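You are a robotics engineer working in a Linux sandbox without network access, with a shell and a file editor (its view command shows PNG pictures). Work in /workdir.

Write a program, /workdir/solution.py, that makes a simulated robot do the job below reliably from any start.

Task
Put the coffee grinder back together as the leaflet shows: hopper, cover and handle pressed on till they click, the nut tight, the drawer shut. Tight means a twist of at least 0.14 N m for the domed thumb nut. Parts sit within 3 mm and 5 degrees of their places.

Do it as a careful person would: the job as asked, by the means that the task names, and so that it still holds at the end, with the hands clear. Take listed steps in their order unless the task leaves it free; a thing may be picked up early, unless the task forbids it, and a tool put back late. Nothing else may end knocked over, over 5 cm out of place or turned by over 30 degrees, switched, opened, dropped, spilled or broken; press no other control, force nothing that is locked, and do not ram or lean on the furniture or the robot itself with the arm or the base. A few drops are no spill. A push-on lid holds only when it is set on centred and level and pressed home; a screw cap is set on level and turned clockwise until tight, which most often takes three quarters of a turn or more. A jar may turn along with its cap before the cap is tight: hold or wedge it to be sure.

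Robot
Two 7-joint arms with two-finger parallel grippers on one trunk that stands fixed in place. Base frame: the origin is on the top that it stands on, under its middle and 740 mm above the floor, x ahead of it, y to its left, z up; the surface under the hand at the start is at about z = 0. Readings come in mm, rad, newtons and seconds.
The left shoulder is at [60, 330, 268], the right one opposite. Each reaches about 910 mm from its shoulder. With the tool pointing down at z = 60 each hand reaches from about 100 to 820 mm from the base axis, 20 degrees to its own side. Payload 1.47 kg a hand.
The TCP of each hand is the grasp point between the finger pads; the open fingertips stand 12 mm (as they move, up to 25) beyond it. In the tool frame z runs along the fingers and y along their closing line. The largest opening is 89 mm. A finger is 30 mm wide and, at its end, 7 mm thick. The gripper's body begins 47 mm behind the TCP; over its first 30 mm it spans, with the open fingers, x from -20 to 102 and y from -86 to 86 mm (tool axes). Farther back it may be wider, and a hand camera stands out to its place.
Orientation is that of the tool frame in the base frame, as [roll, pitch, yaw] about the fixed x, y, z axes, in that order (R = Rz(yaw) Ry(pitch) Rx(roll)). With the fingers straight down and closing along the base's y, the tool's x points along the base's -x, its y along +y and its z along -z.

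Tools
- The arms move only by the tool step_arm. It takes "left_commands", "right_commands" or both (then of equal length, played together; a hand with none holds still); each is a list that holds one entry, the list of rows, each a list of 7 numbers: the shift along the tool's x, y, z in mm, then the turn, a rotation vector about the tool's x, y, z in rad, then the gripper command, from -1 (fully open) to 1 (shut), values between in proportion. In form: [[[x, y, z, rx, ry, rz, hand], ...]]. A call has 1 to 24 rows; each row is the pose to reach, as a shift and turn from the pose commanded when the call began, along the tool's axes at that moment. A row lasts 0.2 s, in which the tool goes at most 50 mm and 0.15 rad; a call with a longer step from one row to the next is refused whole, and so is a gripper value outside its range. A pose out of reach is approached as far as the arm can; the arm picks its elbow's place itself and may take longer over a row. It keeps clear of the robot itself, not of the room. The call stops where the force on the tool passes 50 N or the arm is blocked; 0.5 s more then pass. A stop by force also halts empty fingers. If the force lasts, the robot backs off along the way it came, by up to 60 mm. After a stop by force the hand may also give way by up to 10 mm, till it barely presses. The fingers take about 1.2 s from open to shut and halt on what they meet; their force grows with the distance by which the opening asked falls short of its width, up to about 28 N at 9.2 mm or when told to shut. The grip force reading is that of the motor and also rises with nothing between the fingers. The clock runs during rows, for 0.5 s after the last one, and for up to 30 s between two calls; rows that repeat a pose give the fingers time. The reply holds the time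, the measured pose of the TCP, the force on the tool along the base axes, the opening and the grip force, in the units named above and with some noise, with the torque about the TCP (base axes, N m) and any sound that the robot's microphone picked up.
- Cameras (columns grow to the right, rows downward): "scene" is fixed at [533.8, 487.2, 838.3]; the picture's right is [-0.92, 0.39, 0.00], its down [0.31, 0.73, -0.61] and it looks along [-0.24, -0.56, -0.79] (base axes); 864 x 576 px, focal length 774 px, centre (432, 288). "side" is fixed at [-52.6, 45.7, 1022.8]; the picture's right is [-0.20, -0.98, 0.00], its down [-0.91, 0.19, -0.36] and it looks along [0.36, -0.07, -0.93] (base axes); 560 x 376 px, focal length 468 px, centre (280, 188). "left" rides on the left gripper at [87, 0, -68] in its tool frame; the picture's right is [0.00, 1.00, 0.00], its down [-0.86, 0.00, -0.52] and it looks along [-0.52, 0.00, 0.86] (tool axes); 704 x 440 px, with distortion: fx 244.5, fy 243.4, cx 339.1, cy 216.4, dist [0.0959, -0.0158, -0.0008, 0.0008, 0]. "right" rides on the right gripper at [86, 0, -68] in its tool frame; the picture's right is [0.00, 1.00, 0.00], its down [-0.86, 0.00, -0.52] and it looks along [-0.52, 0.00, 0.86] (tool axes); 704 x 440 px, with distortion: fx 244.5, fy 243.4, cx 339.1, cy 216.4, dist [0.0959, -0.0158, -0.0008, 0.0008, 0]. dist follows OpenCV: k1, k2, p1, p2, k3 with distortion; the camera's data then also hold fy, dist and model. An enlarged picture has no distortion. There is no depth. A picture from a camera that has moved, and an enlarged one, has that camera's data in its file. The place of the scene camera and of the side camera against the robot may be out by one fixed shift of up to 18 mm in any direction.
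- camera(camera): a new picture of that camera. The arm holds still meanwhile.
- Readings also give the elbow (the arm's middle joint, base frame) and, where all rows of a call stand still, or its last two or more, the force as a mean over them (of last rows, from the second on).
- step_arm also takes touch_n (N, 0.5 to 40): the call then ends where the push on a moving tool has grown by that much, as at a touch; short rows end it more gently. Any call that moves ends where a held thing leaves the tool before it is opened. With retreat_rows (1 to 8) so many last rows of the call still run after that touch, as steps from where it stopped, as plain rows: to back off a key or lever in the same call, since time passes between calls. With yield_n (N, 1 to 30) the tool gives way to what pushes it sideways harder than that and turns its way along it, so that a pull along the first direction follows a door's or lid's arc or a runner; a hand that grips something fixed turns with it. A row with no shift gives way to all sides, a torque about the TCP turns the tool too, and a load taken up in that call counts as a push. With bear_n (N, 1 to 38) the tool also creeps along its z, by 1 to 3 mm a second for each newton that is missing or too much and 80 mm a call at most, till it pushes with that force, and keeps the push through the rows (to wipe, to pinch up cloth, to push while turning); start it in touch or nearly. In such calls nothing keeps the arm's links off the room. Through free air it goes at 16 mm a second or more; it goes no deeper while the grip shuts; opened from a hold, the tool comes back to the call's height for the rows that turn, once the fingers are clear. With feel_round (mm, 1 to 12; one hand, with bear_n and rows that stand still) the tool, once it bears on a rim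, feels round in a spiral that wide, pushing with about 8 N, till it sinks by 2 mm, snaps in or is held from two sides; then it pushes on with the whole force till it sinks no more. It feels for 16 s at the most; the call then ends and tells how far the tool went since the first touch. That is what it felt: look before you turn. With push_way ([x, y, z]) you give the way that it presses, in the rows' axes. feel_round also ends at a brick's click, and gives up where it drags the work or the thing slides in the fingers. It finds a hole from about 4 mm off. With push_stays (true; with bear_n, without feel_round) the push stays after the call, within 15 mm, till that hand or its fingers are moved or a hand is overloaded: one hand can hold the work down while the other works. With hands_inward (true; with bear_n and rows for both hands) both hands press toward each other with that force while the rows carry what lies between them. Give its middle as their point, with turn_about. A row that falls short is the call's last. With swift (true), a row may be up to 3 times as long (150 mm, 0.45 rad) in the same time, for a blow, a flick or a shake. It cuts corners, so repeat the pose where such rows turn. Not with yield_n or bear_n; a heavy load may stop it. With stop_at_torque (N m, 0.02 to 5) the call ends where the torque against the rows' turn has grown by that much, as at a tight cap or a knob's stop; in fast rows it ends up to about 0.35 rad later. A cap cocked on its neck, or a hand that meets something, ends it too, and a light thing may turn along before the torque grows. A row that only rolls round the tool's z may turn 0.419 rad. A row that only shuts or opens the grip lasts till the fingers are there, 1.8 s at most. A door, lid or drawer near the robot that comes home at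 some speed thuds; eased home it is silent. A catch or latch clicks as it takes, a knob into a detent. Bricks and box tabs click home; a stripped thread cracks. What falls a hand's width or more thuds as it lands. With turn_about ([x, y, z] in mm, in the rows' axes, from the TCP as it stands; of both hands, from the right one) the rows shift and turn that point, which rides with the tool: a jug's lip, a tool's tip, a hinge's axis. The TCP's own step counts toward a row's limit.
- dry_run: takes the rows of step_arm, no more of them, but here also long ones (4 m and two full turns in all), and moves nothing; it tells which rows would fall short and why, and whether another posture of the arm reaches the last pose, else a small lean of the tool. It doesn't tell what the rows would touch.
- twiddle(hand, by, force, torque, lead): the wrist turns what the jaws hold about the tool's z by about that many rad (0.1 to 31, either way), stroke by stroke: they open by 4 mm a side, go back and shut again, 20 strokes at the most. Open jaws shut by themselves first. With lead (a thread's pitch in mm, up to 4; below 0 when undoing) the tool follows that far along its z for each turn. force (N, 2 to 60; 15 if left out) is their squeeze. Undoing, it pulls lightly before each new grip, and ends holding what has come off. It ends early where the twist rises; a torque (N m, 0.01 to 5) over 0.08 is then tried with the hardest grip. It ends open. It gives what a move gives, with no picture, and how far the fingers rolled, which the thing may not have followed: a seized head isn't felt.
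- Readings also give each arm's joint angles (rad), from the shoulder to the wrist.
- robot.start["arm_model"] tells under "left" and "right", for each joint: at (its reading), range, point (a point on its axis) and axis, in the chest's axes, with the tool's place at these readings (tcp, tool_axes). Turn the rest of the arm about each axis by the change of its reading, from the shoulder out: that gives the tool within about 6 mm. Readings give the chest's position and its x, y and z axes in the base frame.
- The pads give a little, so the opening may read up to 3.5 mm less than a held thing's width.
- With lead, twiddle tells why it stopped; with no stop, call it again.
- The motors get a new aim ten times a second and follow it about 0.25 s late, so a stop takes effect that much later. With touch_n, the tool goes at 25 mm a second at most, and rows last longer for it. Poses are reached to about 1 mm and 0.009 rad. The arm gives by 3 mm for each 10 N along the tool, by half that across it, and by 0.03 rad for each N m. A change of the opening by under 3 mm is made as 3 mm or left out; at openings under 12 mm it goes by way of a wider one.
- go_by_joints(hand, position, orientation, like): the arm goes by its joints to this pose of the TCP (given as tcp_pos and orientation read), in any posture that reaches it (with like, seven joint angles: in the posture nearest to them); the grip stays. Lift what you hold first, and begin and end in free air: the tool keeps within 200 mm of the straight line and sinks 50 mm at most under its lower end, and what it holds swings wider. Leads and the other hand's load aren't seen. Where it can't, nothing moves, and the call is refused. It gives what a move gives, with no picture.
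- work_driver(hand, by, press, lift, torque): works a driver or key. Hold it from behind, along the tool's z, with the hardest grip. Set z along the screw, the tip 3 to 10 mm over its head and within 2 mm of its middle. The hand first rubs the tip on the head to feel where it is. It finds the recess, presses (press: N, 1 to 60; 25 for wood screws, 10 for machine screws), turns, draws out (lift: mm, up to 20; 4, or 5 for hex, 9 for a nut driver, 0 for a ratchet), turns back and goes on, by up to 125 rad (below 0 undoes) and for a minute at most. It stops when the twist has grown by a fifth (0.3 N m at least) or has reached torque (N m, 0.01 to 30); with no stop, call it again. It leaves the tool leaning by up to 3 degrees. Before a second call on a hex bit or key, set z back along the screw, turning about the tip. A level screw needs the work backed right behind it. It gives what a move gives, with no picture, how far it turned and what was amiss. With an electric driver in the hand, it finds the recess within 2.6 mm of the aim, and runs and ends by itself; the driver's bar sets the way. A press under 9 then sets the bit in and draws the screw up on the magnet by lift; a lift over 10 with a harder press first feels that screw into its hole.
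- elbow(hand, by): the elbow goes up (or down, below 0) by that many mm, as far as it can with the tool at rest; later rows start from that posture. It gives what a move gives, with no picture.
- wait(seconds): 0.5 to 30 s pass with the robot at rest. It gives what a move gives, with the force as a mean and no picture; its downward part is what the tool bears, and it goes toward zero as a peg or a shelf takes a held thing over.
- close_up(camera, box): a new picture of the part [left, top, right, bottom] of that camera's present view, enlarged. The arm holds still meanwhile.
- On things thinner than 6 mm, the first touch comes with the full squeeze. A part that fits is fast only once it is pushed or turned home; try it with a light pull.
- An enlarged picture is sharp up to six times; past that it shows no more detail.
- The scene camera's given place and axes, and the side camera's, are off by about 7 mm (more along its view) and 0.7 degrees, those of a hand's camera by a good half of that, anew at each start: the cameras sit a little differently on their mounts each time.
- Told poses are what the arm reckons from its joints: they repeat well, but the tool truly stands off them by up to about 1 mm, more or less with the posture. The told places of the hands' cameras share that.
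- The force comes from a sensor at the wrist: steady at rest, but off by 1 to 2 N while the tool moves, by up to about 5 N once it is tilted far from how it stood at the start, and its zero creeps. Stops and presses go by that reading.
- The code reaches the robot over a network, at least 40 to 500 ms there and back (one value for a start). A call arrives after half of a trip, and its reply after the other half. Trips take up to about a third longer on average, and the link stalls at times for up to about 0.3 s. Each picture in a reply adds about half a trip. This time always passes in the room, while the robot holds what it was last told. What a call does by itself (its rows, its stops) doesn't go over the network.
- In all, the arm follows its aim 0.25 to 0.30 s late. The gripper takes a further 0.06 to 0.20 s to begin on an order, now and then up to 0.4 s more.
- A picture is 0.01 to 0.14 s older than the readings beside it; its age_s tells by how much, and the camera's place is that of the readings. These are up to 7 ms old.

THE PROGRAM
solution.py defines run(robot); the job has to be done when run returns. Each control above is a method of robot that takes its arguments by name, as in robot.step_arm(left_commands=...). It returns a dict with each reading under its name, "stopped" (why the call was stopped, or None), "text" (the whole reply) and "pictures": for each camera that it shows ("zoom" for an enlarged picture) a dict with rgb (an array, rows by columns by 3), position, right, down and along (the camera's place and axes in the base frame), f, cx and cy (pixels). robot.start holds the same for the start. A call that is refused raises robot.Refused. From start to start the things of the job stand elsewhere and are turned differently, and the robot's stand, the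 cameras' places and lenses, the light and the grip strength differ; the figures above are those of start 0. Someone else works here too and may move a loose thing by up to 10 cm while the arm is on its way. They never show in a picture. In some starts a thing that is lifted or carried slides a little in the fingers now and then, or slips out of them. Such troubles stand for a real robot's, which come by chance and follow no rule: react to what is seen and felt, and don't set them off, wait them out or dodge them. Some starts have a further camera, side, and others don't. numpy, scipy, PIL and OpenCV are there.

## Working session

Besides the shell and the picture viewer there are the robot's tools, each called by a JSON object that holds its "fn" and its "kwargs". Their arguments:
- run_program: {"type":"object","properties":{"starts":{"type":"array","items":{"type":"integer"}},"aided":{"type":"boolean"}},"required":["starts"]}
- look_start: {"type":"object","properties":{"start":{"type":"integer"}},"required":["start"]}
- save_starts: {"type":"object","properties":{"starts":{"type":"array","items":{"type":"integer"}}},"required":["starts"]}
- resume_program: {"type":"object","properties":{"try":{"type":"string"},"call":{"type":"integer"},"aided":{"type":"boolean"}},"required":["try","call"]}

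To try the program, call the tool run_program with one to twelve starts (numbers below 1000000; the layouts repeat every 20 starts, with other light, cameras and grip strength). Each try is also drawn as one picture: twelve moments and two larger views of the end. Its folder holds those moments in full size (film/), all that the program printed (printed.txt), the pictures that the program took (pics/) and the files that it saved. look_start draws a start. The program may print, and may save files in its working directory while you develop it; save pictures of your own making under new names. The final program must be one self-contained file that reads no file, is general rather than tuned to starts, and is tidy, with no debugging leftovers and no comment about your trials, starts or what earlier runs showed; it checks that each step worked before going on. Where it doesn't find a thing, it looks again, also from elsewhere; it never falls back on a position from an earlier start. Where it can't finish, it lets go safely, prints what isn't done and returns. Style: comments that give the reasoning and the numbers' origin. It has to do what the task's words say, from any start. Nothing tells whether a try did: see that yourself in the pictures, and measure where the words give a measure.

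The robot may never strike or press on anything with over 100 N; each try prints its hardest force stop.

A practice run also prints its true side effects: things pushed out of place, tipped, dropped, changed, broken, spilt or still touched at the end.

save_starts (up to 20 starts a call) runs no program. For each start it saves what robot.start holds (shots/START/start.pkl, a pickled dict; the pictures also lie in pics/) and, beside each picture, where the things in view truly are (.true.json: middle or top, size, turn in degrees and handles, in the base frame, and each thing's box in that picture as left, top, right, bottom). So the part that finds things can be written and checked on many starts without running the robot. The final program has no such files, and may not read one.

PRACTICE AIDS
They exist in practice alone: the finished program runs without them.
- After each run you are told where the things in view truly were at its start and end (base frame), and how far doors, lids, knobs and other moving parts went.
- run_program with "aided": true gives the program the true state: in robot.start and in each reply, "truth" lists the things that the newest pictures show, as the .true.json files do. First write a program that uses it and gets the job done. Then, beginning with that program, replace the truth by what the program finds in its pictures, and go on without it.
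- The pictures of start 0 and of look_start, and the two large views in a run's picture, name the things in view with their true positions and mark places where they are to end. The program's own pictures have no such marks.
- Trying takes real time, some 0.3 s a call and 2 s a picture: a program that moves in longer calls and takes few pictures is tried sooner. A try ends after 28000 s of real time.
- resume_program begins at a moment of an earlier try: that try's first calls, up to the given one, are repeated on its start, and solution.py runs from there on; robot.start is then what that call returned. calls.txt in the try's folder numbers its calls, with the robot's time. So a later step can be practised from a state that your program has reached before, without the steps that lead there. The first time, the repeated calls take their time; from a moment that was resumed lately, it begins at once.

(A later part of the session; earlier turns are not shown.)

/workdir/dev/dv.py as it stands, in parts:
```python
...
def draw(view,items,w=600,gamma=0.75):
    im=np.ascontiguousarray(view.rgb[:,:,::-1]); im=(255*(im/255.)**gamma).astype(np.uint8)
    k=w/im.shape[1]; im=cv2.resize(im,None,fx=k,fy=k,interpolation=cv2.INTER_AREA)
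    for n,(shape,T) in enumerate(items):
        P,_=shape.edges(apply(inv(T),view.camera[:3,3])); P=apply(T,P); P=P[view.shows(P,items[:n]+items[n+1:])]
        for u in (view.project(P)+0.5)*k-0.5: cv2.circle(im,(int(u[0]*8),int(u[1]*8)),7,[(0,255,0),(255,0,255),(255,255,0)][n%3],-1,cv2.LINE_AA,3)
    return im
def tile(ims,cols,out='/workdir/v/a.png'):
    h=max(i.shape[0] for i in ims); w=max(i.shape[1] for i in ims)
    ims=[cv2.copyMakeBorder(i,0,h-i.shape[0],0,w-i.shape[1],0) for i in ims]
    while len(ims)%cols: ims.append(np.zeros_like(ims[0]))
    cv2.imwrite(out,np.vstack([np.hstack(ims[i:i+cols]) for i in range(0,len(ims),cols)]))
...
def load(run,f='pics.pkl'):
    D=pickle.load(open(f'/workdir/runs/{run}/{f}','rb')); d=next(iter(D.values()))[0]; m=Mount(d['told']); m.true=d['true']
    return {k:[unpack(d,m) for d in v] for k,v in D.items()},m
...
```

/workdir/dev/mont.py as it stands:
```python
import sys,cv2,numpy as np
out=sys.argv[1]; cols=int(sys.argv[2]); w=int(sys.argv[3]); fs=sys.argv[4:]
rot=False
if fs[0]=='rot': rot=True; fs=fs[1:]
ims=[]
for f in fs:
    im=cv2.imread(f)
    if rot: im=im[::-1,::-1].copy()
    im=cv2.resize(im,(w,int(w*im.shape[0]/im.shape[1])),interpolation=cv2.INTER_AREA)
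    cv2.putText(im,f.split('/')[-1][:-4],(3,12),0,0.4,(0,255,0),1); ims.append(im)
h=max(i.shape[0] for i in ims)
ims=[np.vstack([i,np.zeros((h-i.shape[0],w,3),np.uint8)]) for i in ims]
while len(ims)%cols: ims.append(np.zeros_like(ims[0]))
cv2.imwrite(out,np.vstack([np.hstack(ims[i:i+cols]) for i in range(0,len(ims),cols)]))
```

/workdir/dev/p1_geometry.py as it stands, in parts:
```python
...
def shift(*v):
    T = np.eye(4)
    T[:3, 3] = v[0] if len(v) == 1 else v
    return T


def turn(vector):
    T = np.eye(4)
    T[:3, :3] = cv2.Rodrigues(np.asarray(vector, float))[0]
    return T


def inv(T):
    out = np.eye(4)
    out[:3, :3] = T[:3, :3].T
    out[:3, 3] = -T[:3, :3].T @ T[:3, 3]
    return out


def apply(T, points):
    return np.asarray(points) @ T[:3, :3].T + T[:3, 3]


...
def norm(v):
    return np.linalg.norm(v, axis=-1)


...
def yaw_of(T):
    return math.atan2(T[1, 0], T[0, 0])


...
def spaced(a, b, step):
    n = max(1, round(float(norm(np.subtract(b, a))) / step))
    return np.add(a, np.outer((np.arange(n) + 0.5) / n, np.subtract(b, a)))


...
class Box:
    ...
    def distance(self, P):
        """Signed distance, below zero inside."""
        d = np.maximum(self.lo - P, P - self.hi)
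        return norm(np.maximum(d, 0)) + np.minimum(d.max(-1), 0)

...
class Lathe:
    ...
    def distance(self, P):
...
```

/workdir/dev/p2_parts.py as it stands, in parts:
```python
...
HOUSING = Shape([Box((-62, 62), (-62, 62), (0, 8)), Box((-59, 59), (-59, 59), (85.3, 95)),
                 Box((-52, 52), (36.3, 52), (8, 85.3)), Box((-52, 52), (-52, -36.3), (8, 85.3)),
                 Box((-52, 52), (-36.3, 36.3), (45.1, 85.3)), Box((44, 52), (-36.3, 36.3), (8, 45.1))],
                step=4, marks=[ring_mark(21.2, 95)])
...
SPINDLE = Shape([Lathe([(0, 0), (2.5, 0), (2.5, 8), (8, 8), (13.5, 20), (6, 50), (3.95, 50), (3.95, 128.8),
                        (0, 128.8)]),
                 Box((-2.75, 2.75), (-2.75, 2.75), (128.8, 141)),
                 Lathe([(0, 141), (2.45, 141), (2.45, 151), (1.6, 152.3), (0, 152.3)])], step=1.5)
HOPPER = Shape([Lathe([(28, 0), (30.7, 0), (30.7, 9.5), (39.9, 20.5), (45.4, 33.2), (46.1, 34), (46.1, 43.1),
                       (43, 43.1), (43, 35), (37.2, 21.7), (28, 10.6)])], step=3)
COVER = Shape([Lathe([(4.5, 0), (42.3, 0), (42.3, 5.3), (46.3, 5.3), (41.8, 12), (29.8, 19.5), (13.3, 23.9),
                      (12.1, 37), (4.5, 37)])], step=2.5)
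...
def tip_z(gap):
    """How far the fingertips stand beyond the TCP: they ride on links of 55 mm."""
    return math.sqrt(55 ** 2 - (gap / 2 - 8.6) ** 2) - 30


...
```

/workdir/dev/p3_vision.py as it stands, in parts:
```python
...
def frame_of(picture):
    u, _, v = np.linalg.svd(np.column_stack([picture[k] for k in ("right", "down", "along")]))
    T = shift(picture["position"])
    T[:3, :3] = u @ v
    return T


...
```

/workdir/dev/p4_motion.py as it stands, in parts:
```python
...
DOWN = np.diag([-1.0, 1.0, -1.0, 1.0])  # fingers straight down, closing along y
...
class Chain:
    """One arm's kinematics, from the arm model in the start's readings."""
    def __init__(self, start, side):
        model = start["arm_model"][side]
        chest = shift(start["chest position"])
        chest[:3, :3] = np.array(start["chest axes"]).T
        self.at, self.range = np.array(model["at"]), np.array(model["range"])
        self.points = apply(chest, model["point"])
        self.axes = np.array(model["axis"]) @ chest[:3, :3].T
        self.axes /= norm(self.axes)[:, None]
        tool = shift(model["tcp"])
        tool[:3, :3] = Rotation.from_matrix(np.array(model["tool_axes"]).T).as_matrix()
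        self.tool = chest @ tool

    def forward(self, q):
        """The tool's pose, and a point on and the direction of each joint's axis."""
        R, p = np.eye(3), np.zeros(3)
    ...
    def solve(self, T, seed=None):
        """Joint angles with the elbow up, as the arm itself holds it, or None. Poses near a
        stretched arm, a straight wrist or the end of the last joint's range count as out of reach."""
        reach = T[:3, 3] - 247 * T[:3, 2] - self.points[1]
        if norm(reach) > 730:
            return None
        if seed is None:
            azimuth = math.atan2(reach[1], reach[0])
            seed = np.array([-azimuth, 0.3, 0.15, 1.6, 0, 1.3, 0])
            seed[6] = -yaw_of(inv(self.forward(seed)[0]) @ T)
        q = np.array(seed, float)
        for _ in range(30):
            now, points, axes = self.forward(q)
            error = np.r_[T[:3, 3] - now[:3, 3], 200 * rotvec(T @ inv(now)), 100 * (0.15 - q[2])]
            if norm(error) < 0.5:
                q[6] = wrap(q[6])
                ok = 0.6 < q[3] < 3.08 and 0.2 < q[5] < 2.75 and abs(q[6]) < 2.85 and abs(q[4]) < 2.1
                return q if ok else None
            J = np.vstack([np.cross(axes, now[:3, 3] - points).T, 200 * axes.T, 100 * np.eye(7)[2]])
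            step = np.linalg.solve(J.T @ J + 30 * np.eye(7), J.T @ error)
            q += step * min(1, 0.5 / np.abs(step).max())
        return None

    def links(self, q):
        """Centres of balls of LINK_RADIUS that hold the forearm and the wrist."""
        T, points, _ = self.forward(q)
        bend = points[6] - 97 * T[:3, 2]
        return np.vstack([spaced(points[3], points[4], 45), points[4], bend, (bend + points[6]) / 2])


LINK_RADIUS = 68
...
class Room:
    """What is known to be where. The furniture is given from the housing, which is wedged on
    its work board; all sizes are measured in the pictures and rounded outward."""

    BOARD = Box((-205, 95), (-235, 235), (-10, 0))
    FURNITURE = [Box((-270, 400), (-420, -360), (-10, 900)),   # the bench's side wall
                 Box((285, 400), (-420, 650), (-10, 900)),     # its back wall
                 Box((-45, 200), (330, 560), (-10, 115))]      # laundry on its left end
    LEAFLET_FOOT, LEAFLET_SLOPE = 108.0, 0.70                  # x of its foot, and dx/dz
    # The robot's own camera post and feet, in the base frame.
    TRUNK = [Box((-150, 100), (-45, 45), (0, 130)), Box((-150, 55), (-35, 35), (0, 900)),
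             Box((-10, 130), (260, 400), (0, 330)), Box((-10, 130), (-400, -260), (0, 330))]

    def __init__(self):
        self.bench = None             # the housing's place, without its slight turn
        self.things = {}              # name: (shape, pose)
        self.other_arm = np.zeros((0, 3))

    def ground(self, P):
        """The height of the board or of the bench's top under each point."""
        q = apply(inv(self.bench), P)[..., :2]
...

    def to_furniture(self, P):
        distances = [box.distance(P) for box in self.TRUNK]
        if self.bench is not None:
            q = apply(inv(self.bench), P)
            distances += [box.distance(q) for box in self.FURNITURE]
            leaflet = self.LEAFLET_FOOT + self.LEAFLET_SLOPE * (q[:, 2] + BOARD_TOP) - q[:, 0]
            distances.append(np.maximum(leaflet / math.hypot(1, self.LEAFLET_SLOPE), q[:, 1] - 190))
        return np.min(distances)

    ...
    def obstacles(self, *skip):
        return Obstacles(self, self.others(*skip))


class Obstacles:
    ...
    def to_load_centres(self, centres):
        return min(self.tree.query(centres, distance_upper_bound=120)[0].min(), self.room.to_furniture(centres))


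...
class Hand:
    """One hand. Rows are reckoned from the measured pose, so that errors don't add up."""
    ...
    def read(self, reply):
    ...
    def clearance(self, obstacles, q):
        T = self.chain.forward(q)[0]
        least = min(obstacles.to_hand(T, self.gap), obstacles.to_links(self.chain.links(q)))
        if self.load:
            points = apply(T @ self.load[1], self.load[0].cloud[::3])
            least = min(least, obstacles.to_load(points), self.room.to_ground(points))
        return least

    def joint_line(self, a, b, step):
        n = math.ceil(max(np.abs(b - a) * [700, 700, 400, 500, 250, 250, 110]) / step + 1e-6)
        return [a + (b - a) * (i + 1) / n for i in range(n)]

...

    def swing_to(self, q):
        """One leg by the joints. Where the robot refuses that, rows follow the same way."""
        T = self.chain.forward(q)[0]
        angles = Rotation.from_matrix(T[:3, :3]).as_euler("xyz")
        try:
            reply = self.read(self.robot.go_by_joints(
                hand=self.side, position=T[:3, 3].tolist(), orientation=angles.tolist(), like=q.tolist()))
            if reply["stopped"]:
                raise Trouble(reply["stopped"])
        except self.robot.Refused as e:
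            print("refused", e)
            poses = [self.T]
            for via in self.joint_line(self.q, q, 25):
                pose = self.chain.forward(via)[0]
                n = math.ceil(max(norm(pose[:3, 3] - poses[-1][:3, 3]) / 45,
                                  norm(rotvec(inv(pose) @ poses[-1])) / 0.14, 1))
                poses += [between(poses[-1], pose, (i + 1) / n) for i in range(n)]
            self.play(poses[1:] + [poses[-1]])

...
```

View /workdir/start0/pics/000_scene.png

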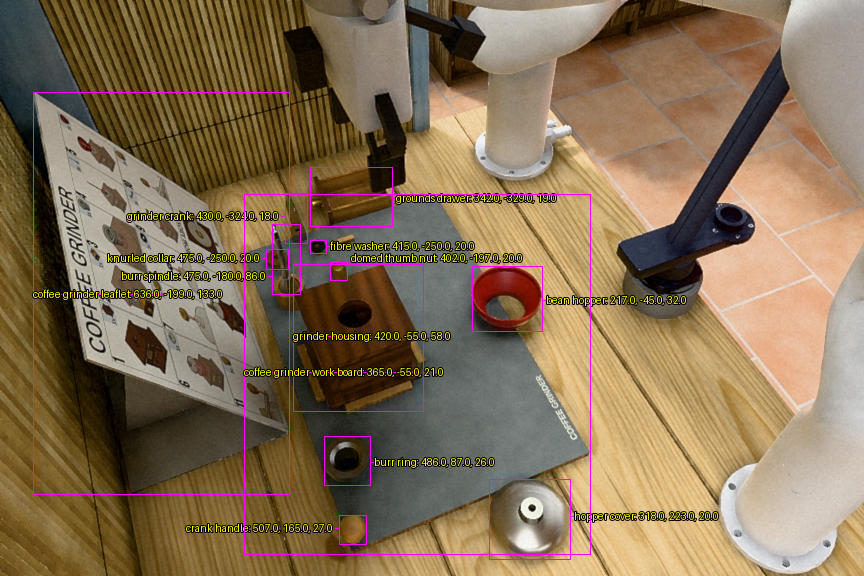

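```bash
cd /workdir; cat > dev/t12.py <<'E'
exec(open('/workdir/dev/dv.py').read())
np.set_printoptions(suppress=True,precision=0,linewidth=200)
V,m=load('032_start2'); V=V['v']
print([v.size for v in V])
def tri(obs):
    A=np.zeros((3,3)); b=np.zeros(3); rays=[]
    for i,u in obs:
        v=V[i-1]; u=np.array(u)*v.size[0]/704; C=v.camera; d=C[:3,:3]@np.r_[(u-v.centre)/v.focal,1]; d/=norm(d); M=np.eye(3)-np.outer(d,d); A+=M; b+=M@C[:3,3]; rays.append((M,C[:3,3]))
    p=np.linalg.solve(A,b); return p,[round(float(norm(M@(p-c)))) for M,c in rays]
print('bend',tri([(1,(492,186)),(2,(567,198)),(3,(471,203)),(5,(354,124))]))
print('roof',tri([(1,(401,84)),(2,(414,64)),(3,(401,90)),(4,(405,256))]))
print('post',tri([(1,(366,80)),(2,(365,63)),(3,(368,82))]))
t=json.load(open('shots/2/pics/000_scene.true.json')); print([(x['name'],x['centre'],x.get('size')) for x in t['things'] if 'grinder h' in x['name'] or x['name'].split()[0] not in ('grounds','burr','knurled','fibre','grinder','bean','hopper','domed','crank')])
tile([draw(v,[],704) for v in V],2)
E
python3 dev/t12.py
```

```text
[array([704, 442]), array([704, 442]), array([704, 442]), array([704, 442]), array([704, 442])]
bend (array([-239., -478.,  713.]), [2, 4, 3, 5])
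roof (array([  73., -443.,  959.]), [1, 2, 2, 1])
post (array([ 164., -443.,  958.]), [1, 1, 1])
[('blue hand towel', [208.0, -487.0, 585.0], None), ('grinder housing', [420.0, -55.0, 58.0], [124.0, 124.0, 95.0]), ('coffee grinder work board', [365.0, -55.0, 21.0], [470.0, 300.0, 41.0]), ('coffee grinder leaflet', [633.0, -193.0, 133.0], [420.0, 193.0, 265.0])]
```

View /workdir/v/a.png

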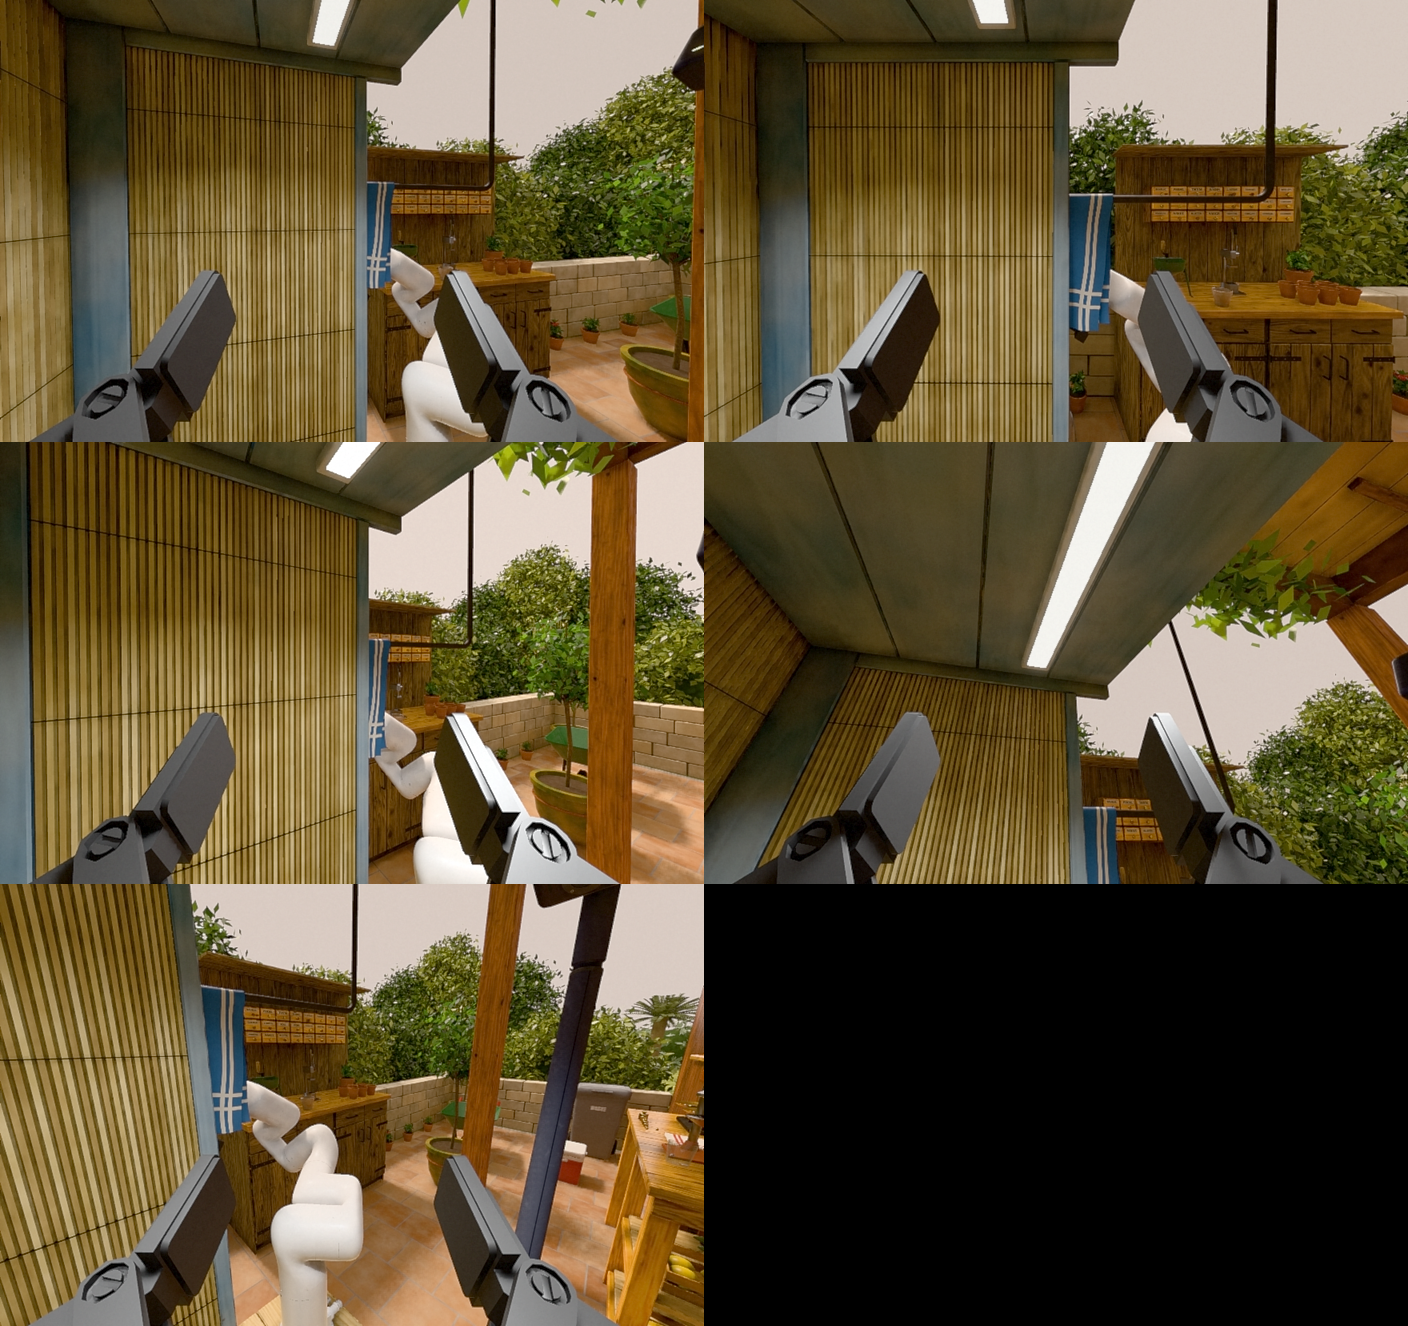

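```bash
cd /workdir; cat > dev/t13.py <<'E'
exec(open('/workdir/dev/dv.py').read())
np.set_printoptions(suppress=True,precision=2,linewidth=200)
S=pickle.load(open('shots/0/start.pkl','rb'))
p=S['pictures']['scene']; C=frame_of(p)
for u in ((190,196),(300,165),(412,133),(428,130),(120,270),(115,480)):
    d=C[:3,:3]@np.r_[(np.array(u)-(p['cx'],p['cy']))/p['f'],1]; print(u,C[:3,3]-d*C[2,3]/d[2])
for side in ('left','right'):
    c=Chain(S,side); T,P,A=c.forward(np.zeros(7)); print(side,c.at,'\n',np.c_[P,A],'\n',T)
for i in range(20):
    S=pickle.load(open(f'shots/{i}/start.pkl','rb')); print(i,np.array(S['right_tcp_pos']).round(),np.array(S['right_joint angles']),np.array(S['left_tcp_pos']).round(),np.array(S['left_joint angles']))
E
python3 dev/t13.py
```

```text
(190, 196) [ 551.71 -409.64    0.  ]
(300, 165) [ 379.65 -410.04    0.  ]
(412, 133) [ 191.2  -411.46    0.  ]
(428, 130) [ 164.58 -408.14    0.  ]
(120, 270) [ 671.77 -304.97    0.  ]
(115, 480) [726.84   7.72   0.  ]
left [ 0.78  0.05  0.05  1.51 -0.    1.58 -2.32] 
 [[  60.07  330.12  267.9     0.      0.     -1.  ]
 [  60.07  330.12  267.9    -0.      1.      0.  ]
 [  60.06  330.07  560.98    0.      0.     -1.  ]
 [ 112.56  330.18  560.95   -0.      1.     -0.  ]
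 [  35.05  330.11  903.4     0.     -0.     -1.  ]
 [  35.05  330.11  903.4    -0.      1.     -0.  ]
 [ -40.96  330.07 1000.44   -0.     -0.     -1.  ]] 
 [[  -1.      0.      0.    -40.9 ]
 [  -0.     -1.      0.    330.12]
 [   0.      0.      1.   1150.24]
 [   0.      0.      0.      1.  ]]
right [-0.92 -0.9   0.44  2.2   0.35  1.78  2.57] 
 [[  60.33 -329.88  267.9     0.      0.      1.  ]
 [  60.33 -329.88  267.9    -0.      1.      0.  ]
 [  60.33 -329.89  560.87   -0.      0.      1.  ]
 [ 112.81 -329.83  560.92   -0.      1.      0.  ]
 [  35.29 -329.94  903.43   -0.     -0.      1.  ]
 [  35.29 -329.94  903.43   -0.      1.      0.  ]
 [ -40.68 -329.92 1000.39   -0.     -0.      1.  ]] 
 [[  -1.      0.     -0.    -40.64]
 [  -0.     -1.     -0.   -329.89]
 [  -0.     -0.      1.   1150.19]
 [   0.      0.      0.      1.  ]]
0 [ 306. -347.  382.] [-0.93 -0.9   0.44  2.2   0.35  1.78  2.57] [391. -26. 390.] [ 0.78  0.05  0.05  1.51 -0.    1.58 -2.32]
1 [ 321. -391.  357.] [-1.04 -0.85  0.47  2.25  0.35  1.67  2.46] [387. -61. 293.] [ 0.67  0.11  0.22  1.73 -0.02  1.31 -2.25]
2 [ 212. -581.  308.] [ 0.73 -1.49 -0.72  2.25 -0.89  2.13 -3.06] [385.  72. 333.] [ 0.6  -0.22  0.06  1.97  0.01  1.39 -2.48]
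3 [ 304. -348.  356.] [-1.14 -1.03  0.53  2.28  0.46  1.8   2.41] [463.  -9. 303.] [ 0.51  0.17  0.21  1.63 -0.04  1.35 -2.42]
4 [ 336. -318.  371.] [ 0.88 -0.81 -0.48  2.19 -0.35  1.69 -2.66] [390. -23. 360.] [ 0.72  0.03  0.1   1.63 -0.    1.48 -2.32]
5 [ 202. -588.  352.] [ 0.79 -1.44 -0.64  2.11 -0.85  2.23 -3.06] [392.   4. 392.] [ 0.65 -0.02  0.13  1.59  0.    1.57 -2.37]
6 [ 365. -390.  353.] [-0.91 -0.67  0.48  2.18  0.29  1.57  2.62] [463.   3. 335.] [ 0.54  0.14  0.16  1.57 -0.02  1.44 -2.44]
7 [ 315. -339.  334.] [-1.15 -1.06  0.59  2.33  0.52  1.76  2.42] [515.  12. 329.] [ 0.36  0.29  0.31  1.4  -0.09  1.47 -2.48]
8 [ 331. -323.  359.] [-0.83 -0.85  0.5   2.24  0.37  1.68  2.7 ] [319.  28. 397.] [ 0.78 -0.24  0.07  1.81  0.02  1.57 -2.29]
9 [ 187. -711.  268.] [ 0.94 -0.8  -1.51  1.68  2.33 -1.53 -0.51] [384. -76. 367.] [ 0.72  0.16  0.21  1.45 -0.03  1.53 -2.22]
10 [ 400. -353.  289.] [-0.94 -0.64  0.67  2.29  0.38  1.39  2.7 ] [462.  23. 324.] [ 0.42  0.1   0.25  1.66 -0.02  1.39 -2.47]
11 [ 318. -229.  376.] [ 0.61 -0.67 -0.15  2.19 -0.09  1.62 -2.65] [319.  31. 369.] [ 0.57 -0.28  0.24  1.92  0.07  1.49 -2.34]
12 [ 373. -274.  330.] [-0.89 -0.81  0.7   2.22  0.48  1.6   2.79] [385.  68. 292.] [ 0.81 -0.21 -0.12  2.08 -0.02  1.27 -2.44]
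13 [ 390. -364.  318.] [-0.96 -0.66  0.62  2.24  0.37  1.47  2.66] [318. -40. 397.] [ 0.87 -0.07  0.09  1.63  0.01  1.58 -2.18]
14 [ 321. -224.  374.] [ 0.6  -0.66 -0.14  2.19 -0.09  1.6  -2.65] [387.  59. 290.] [ 0.57 -0.18  0.12  2.06  0.02  1.27 -2.47]
15 [ 198. -589.  343.] [ 0.79 -1.47 -0.65  2.14 -0.87  2.24 -3.06] [386.  62. 314.] [ 0.67 -0.19  0.01  2.    0.    1.33 -2.46]
16 [ 352. -402.  324.] [-0.87 -0.7   0.44  2.3   0.28  1.49  2.59] [391. -26. 381.] [ 0.77  0.05  0.05  1.55 -0.    1.55 -2.32]
17 [ 414. -337.  304.] [-1.03 -0.65  0.76  2.21  0.43  1.44  2.71] [387.  62. 329.] [ 0.64 -0.19  0.04  1.96  0.01  1.38 -2.46]
18 [ 380. -350.  347.] [-0.99 -0.71  0.62  2.17  0.39  1.58  2.65] [463.  23. 312.] [ 0.45  0.1   0.22  1.69 -0.02  1.36 -2.48]
19 [ 350. -302.  329.] [-0.8  -0.83  0.58  2.29  0.41  1.59  2.76] [392.  -2. 386.] [ 0.69 -0.01  0.1   1.6   0.    1.55 -2.36]
```

```bash
cd /workdir; python3 - <<'E'
s=open('dev/p4_motion.py').read()
s=s.replace('''        self.tool = chest @ tool

''','''        self.tool = chest @ tool
        self.mirror = 1 if side == "right" else -1

''')
s=s.replace('''            seed = np.array([-azimuth, 0.3, 0.15, 1.6, 0, 1.3, 0])
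            seed[6] = -yaw_of(inv(self.forward(seed)[0]) @ T)''','''            seed = np.array([self.mirror * azimuth, 0.3, 0.15, 1.6, 0, 1.3, 0])
            seed[6] = self.mirror * yaw_of(inv(self.forward(seed)[0]) @ T)''')
s=s.replace('''        """Centres of balls of LINK_RADIUS that hold the forearm and the wrist."""
        T, points, _ = self.forward(q)
        bend = points[6] - 97 * T[:3, 2]
        return np.vstack([spaced(points[3], points[4], 45), points[4], bend, (bend + points[6]) / 2])
''','''        """Centres of balls of LINK_RADIUS that hold the upper arm (the first three), the elbow,
        the forearm and the wrist."""
        T, points, axes = self.forward(q)
        bend = points[6] - 97 * T[:3, 2]
        return np.vstack([points[1] + np.outer((0.35, 0.6, 0.85), points[2] - points[1]),
                          points[3] + 25 * axes[3], points[3] - 25 * axes[3],
                          spaced(points[3], points[4], 45), points[4], bend, (bend + points[6]) / 2])
''')
s=s.replace('''    FURNITURE = [Box((-270, 400), (-420, -360), (-10, 900)),   # the bench's side wall
''','''    FURNITURE = [Box((-262, 400), (-425, -380), (-800, 960)),  # the bench's side wall
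                 Box((-355, -70), (-455, -410), (420, 715)),   # the towel behind it
                 Box((-675, 0), (-440, -410), (690, 720)),     # the towel's rail
                 Box((-675, -645), (-440, -410), (690, 2000)),
                 Box((-355, 400), (-425, 650), (945, 1050)),   # the roof
''')
s=s.replace('''    TRUNK = [Box((-150, 100), (-45, 45), (0, 130)), Box((-150, 55), (-35, 35), (0, 900)),
             Box((-10, 130), (260, 400), (0, 330)), Box((-10, 130), (-400, -260), (0, 330))]
''','''    TRUNK = [Box((-150, 100), (-45, 45), (0, 130)), Box((-150, 55), (-35, 35), (0, 900))]
    FEET = [Box((-10, 130), (260, 400), (0, 330)), Box((-10, 130), (-400, -260), (0, 330))]
''')
s=s.replace('''    def to_furniture(self, P):
        distances = [box.distance(P) for box in self.TRUNK]
''','''    def to_furniture(self, P, feet=slice(None)):
        distances = [box.distance(P).min() for box in self.TRUNK] + [box.distance(P[feet]).min() for box in self.FEET]
''')
s=s.replace("distances += [box.distance(q) for box in self.FURNITURE]","distances += [box.distance(q).min() for box in self.FURNITURE]")
s=s.replace("distances.append(np.maximum(leaflet / math.hypot(1, self.LEAFLET_SLOPE), q[:, 1] - 190))","distances.append(np.max([leaflet / math.hypot(1, self.LEAFLET_SLOPE), q[:, 1] - 190, -385 - q[:, 1]], 0).min())")
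s=s.replace("self.room.to_furniture(centres))\n","self.room.to_furniture(centres, slice(3, None)))\n")
s=s.replace('''    def swing_to(self, q):''','''    def search_route(self, goal, obstacles):
        """A way found by growing random trees from both ends till they meet, then cut short.
        The wrist and the hand also keep clear of their own upper arm."""
        rng = np.random.default_rng(0)
        weight = np.array([5, 5, 3, 4, 2, 2, 0.7])

        def room(q):
            T, links = self.chain.forward(q)[0], self.chain.links(q)
            own = np.vstack([links[-3:], apply(T, [-30 * Z, -110 * Z])])
            return min(self.clearance(obstacles, q), links[:, 2].min() - 150,
                       norm(own[:, None] - links[:4]).min() - 2 * LINK_RADIUS)

        ends = [(q, room(q)) for q in (self.q, goal)]

        def advance(a, b):
            for q in self.joint_line(a, b, 22):
                if room(q) < min(20, *(least - 1.5 + 25 * np.abs(q - end).max() for end, least in ends)):
                    return a, False
                a = q
            return b, True

        trees = [([self.q], [None]), ([goal], [None])]

        def grow(tree, aim, most):
            nearest = int(norm((np.array(tree[0]) - aim) * weight).argmin())
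            a = tree[0][nearest]
            q, there = advance(a, a + (aim - a) * min(1, most / (norm((aim - a) * weight) + 1e-9)))
            if q is not a:
                tree[0].append(q)
                tree[1].append(nearest)
            return there

        def branch(tree):
            i = len(tree[0]) - 1
            while i is not None:
                yield tree[0][i]
                i = tree[1][i]

        low, high = self.chain.range.T + [[0.12], [-0.12]]
        for attempt in range(3000):
            one, other = trees[::1 if attempt % 2 else -1]
            aim = self.q + rng.random() * (goal - self.q) + rng.standard_normal(7) * 0.8
            grow(one, np.clip(aim, low, high), 3)
            if grow(other, one[0][-1], math.inf):
                way = list(branch(trees[0]))[::-1] + list(branch(trees[1]))[1:]
                for _ in range(60):
                    i, j = sorted(rng.integers(len(way), size=2))
                    if j > i + 1 and advance(way[i], way[j])[1]:
                        del way[i + 1:j]
                return [q for a, b in zip(way, way[1:]) for q in self.joint_line(a, b, 300)]
        return None

    def swing_to(self, q):''')
open('dev/p4_motion.py','w').write(s)
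E
cat > dev/t14.py <<'E'
exec(open('/workdir/dev/dv.py').read())
np.set_printoptions(suppress=True,precision=2,linewidth=200)
class R: pass
for i in (6,2,9,5,15,4,12,0):
    S=pickle.load(open(f'shots/{i}/start.pkl','rb')); r=R(); r.start=S
    h=[t for t in json.load(open(f'shots/{i}/pics/000_scene.true.json'))['things'] if t['name']=='grinder housing'][0]['centre']
    room=Room(); room.bench=H=shift(h[0],h[1],10); room.things=dict(housing=(HOUSING,H),hopper=(HOPPER,H@shift(0,0,95)),cover=(COVER,H@shift(0,0,131)),spindle=(SPINDLE,H@shift(0,0,53)))
    hand=Hand(r,'right',room); ob=room.obstacles(); print(i,h,'start clearance',hand.clearance(ob,hand.q))
    best=None
    for lean in (1.0,1.15,1.3):
      for yaw in (0,0.2,0.4):
        T=H@shift(0,-72,184)@turn((math.pi/2-yaw)*Z)@turn(math.pi*Z)@DOWN@turn(-lean*Y)@shift(0,0,-tip_z(18))
        T2=T@shift(0,0,-30)
        q=hand.chain.solve(T2)
        if i in(6,2): print('  ',lean,yaw,T[:3,2],T[:3,0],q,None if q is None else hand.clearance(ob,q))
        if q is not None and lean==1.15 and yaw==0.2: best=q
    if best is not None:
        t=time.time(); w=hand.search_route(best,ob); print('route',None if w is None else len(w),time.time()-t)
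        if w and i in (2,9):
            for q in w: T,P,_=hand.chain.forward(q); print('     ',q,T[:3,3].round(),P[3].round())
E
python3 dev/t14.py
```

```text
6 [370.0, -105.0, 58.0] start clearance 8.95701923840221
   1.0 0 [-0.   -0.84 -0.54] [ 0.    0.54 -0.84] [ 0.81  0.28  0.15  1.87 -0.56  1.86 -0.51] 18.488097922375058
   1.0 0.2 [-0.17 -0.82 -0.54] [ 0.11  0.53 -0.84] [ 0.73  0.38  0.15  1.72 -0.48  1.96 -0.43] 9.045224247492397
   1.0 0.4 [-0.33 -0.78 -0.54] [ 0.21  0.5  -0.84] [ 0.66  0.47  0.15  1.59 -0.4   2.04 -0.34] 10.296111020057962
   1.15 0 [-0.   -0.91 -0.41] [ 0.    0.41 -0.91] [ 0.84  0.41  0.15  1.79 -0.61  1.98 -0.48] 13.940093983018365
   1.15 0.2 [-0.18 -0.89 -0.41] [ 0.08  0.4  -0.91] [ 0.77  0.51  0.15  1.63 -0.53  2.08 -0.41] 4.442840089390647
   1.15 0.4 [-0.36 -0.84 -0.41] [ 0.16  0.38 -0.91] [ 0.69  0.6   0.15  1.48 -0.44  2.17 -0.33] 7.247187856301501
   1.3 0 [-0.   -0.96 -0.27] [ 0.    0.27 -0.96] [ 0.87  0.53  0.15  1.72 -0.66  2.08 -0.45] 1.326056820850141
   1.3 0.2 [-0.19 -0.94 -0.27] [ 0.05  0.26 -0.96] [ 0.79  0.64  0.15  1.54 -0.58  2.19 -0.4 ] 2.7365989135533653
   1.3 0.4 [-0.38 -0.89 -0.27] [ 0.1   0.25 -0.96] [ 0.71  0.74  0.15  1.37 -0.49  2.3  -0.33] 6.580164884245285
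route 6 1.6268386840820312
2 [420.0, -55.0, 58.0] start clearance -1.203885165491414
   1.0 0 [-0.   -0.84 -0.54] [ 0.    0.54 -0.84] [ 0.81  0.52  0.15  1.53 -0.61  1.96 -0.57] 18.498848918737995
   1.0 0.2 [-0.17 -0.82 -0.54] [ 0.11  0.53 -0.84] [ 0.76  0.64  0.15  1.33 -0.54  2.09 -0.49] 9.072746362333564
   1.0 0.4 [-0.33 -0.78 -0.54] [ 0.21  0.5  -0.84] [ 0.7   0.75  0.15  1.14 -0.45  2.21 -0.4 ] 10.337870937025437
   1.15 0 [-0.   -0.91 -0.41] [ 0.    0.41 -0.91] [ 0.85  0.64  0.15  1.44 -0.68  2.08 -0.55] 13.898299543666973
   1.15 0.2 [-0.18 -0.89 -0.41] [ 0.08  0.4  -0.91] [ 0.79  0.78  0.15  1.2  -0.61  2.22 -0.5 ] 4.494355118923398
   1.15 0.4 [-0.36 -0.84 -0.41] [ 0.16  0.38 -0.91] [ 0.74  0.92  0.15  0.94 -0.54  2.37 -0.43] 7.223788522419909
   1.3 0 [-0.   -0.96 -0.27] [ 0.    0.27 -0.96] [ 0.88  0.76  0.15  1.35 -0.75  2.2  -0.56] 1.3919729550545554
   1.3 0.2 [-0.19 -0.94 -0.27] [ 0.05  0.26 -0.96] [ 0.83  0.92  0.15  1.07 -0.69  2.36 -0.53] 2.8997076763666882
   1.3 0.4 [-0.38 -0.89 -0.27] [ 0.1   0.25 -0.96] [ 0.78  1.12  0.15  0.7  -0.66  2.55 -0.52] 6.622610579281428
route 12 6.649871587753296
      [ 0.53 -1.55 -0.63  1.83 -0.82  2.25 -2.99] [  88. -660.  385.] [-176. -504.  317.]
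      [ 0.32 -1.61 -0.54  1.42 -0.74  2.36 -2.92] [ -82. -671.  424.] [-210. -450.  302.]
      [ 0.12 -1.67 -0.45  1.   -0.67  2.48 -2.85] [-249. -603.  417.] [-231. -389.  287.]
      [-0.26 -1.43 -0.2   0.94  0.24  2.41 -2.77] [-195. -270.  613.] [-216. -267.  359.]
      [-0.3  -1.15  0.19  1.34 -0.1   2.36 -2.33] [  13. -279.  624.] [-173. -249.  434.]
      [-0.33 -0.87  0.58  1.73 -0.43  2.3  -1.89] [ 158. -300.  555.] [-116. -240.  490.]
      [-0.01 -0.66  0.31  1.63 -0.53  2.25 -1.8 ] [ 218. -357.  580.] [ -79. -313.  531.]
      [ 0.31 -0.44  0.05  1.52 -0.63  2.19 -1.71] [ 303. -387.  576.] [ -15. -351.  555.]
      [ 0.63 -0.22 -0.22  1.41 -0.72  2.14 -1.61] [ 390. -380.  558.] [  54. -348.  565.]
      [ 0.68  0.11 -0.09  1.34 -0.68  2.17 -1.24] [ 447. -257.  475.] [ 129. -281.  553.]
      [ 0.74  0.44  0.03  1.27 -0.65  2.2  -0.87] [ 461. -151.  355.] [ 187. -213.  510.]
      [ 0.79  0.78  0.15  1.2  -0.61  2.22 -0.5 ] [430. -78. 216.] [ 225. -152.  440.]
9 [370.0, -105.0, 58.0] start clearance -57.86759677860539
route 17 10.286215543746948
      [ 0.97 -0.82 -1.5   1.66  2.21 -1.36 -0.53] [ 223. -759.  263.] [ -17. -535.  470.]
      [ 0.74 -1.24 -1.13  1.93  1.87 -1.08 -0.94] [ 266. -795.  280.] [-107. -547.  384.]
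      [ 0.41 -1.21 -1.16  1.72  1.78 -1.   -0.87] [  33. -912.  324.] [-165. -480.  391.]
      [ 0.08 -1.18 -1.19  1.5   1.68 -0.91 -0.8 ] [-259. -893.  370.] [-198. -400.  398.]
      [-0.25 -1.15 -1.22  1.28  1.58 -0.83 -0.72] [-527. -715.  417.] [-203. -314.  405.]
      [-0.66 -1.06 -0.93  1.23  1.3  -0.23  0.17] [-571. -491.  754.] [-155. -216.  439.]
      [-1.07 -0.98 -0.63  1.18  1.02  0.37  1.06] [-334. -300.  991.] [ -72. -153.  467.]
      [-1.1  -1.01 -0.53  1.75  1.02  0.95  0.55] [ -37. -541.  860.] [ -64. -142.  462.]
      [-0.72 -1.18 -0.41  1.85  1.01  0.62  0.36] [  -4. -525.  886.] [-143. -180.  425.]
      [-0.34 -1.34 -0.3   1.95  1.    0.28  0.17] [  -3. -511.  894.] [-203. -254.  384.]
      [-0.23 -1.15 -0.05  1.88  0.87  0.63  0.  ] [ 194. -326.  889.] [-180. -275.  435.]
      [ 0.06 -1.02  0.48  2.07  1.26  1.2   0.25] [162.  82. 607.] [-167. -319.  460.]
      [ 0.49 -0.64 -0.18  1.63  0.64  0.67 -0.28] [ 401. -219.  857.] [ -53. -401.  534.]
      [ 0.57 -0.25 -0.2   1.53  0.56  1.07 -0.15] [502. -68. 643.] [  47. -350.  565.]
      [ 0.65  0.14 -0.21  1.44  0.49  1.48 -0.02] [490.   6. 411.] [ 141. -282.  551.]
      [ 0.74  0.54 -0.22  1.34  0.41  1.89  0.1 ] [408.   0. 234.] [ 211. -208.  494.]
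      [ 0.77  0.51  0.15  1.63 -0.53  2.08 -0.41] [ 380. -128.  216.] [ 190. -193.  498.]
5 [420.0, -55.0, 58.0] start clearance -2.301045708088054
route 11 6.0361998081207275
15 [420.0, -55.0, 58.0] start clearance 7.5099559837536844
route 11 5.932325601577759
4 [420.0, -155.0, 58.0] start clearance 30
route 4 0.21332979202270508
12 [370.0, -55.0, 58.0] start clearance 30
route 7 1.7679197788238525
0 [420.0, -55.0, 58.0] start clearance 1.3897090930185527
route 6 0.6185648441314697
```

```bash
cd /workdir; python3 - <<'E'
import json,glob
for i in range(20):
    seen={}
    for f in glob.glob(f'shots/{i}/pics/*.true.json'):
        for t in json.load(open(f))['things']: seen[t['name']]=t
    h=seen['grinder housing']['centre']
    print(i,h[:2],[(n,[round(t['centre'][0]-h[0]),round(t['centre'][1]-h[1]),t['centre'][2]],t.get('size')) for n,t in seen.items() if n.split()[0] not in ('grounds','burr','knurled','fibre','grinder','bean','hopper','domed','crank','coffee')])
E
ls shots/9/pics; python3 dev/mont.py v/a.png 2 700 shots/9/pics/000_right.png shots/9/pics/000_scene.png shots/2/pics/000_right.png shots/2/pics/000_scene.png
```

```text
0 [420.0, -55.0] []
1 [370.0, -105.0] []
2 [420.0, -55.0] [('blue hand towel', [-212, -432, 585.0], None)]
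3 [420.0, -55.0] []
4 [420.0, -155.0] [('blue hand towel', [-212, -432, 585.0], None)]
5 [420.0, -55.0] [('blue hand towel', [-212, -432, 585.0], None)]
6 [370.0, -105.0] [('blue hand towel', [-212, -432, 585.0], None)]
7 [420.0, -55.0] []
8 [420.0, -55.0] []
9 [370.0, -105.0] [('blue hand towel', [-212, -432, 585.0], None)]
10 [420.0, -55.0] []
11 [420.0, -55.0] []
12 [370.0, -55.0] [('orange hand towel', [132, -435, 573.0], None), ('blue hand towel', [-212, -432, 585.0], None), ('little blue t-shirt', [66, 488, 35.0], None)]
13 [370.0, -105.0] []
14 [420.0, -55.0] []
15 [420.0, -55.0] []
16 [420.0, -105.0] []
17 [420.0, -55.0] []
18 [420.0, -55.0] [('blue hand towel', [-212, -432, 585.0], None)]
19 [420.0, -55.0] []
000_left.json
000_left.png
000_left.true.json
000_right.json
000_right.png
000_right.true.json
000_scene.json
000_scene.png
000_scene.true.json
000_side.json
000_side.png
000_side.true.json
```

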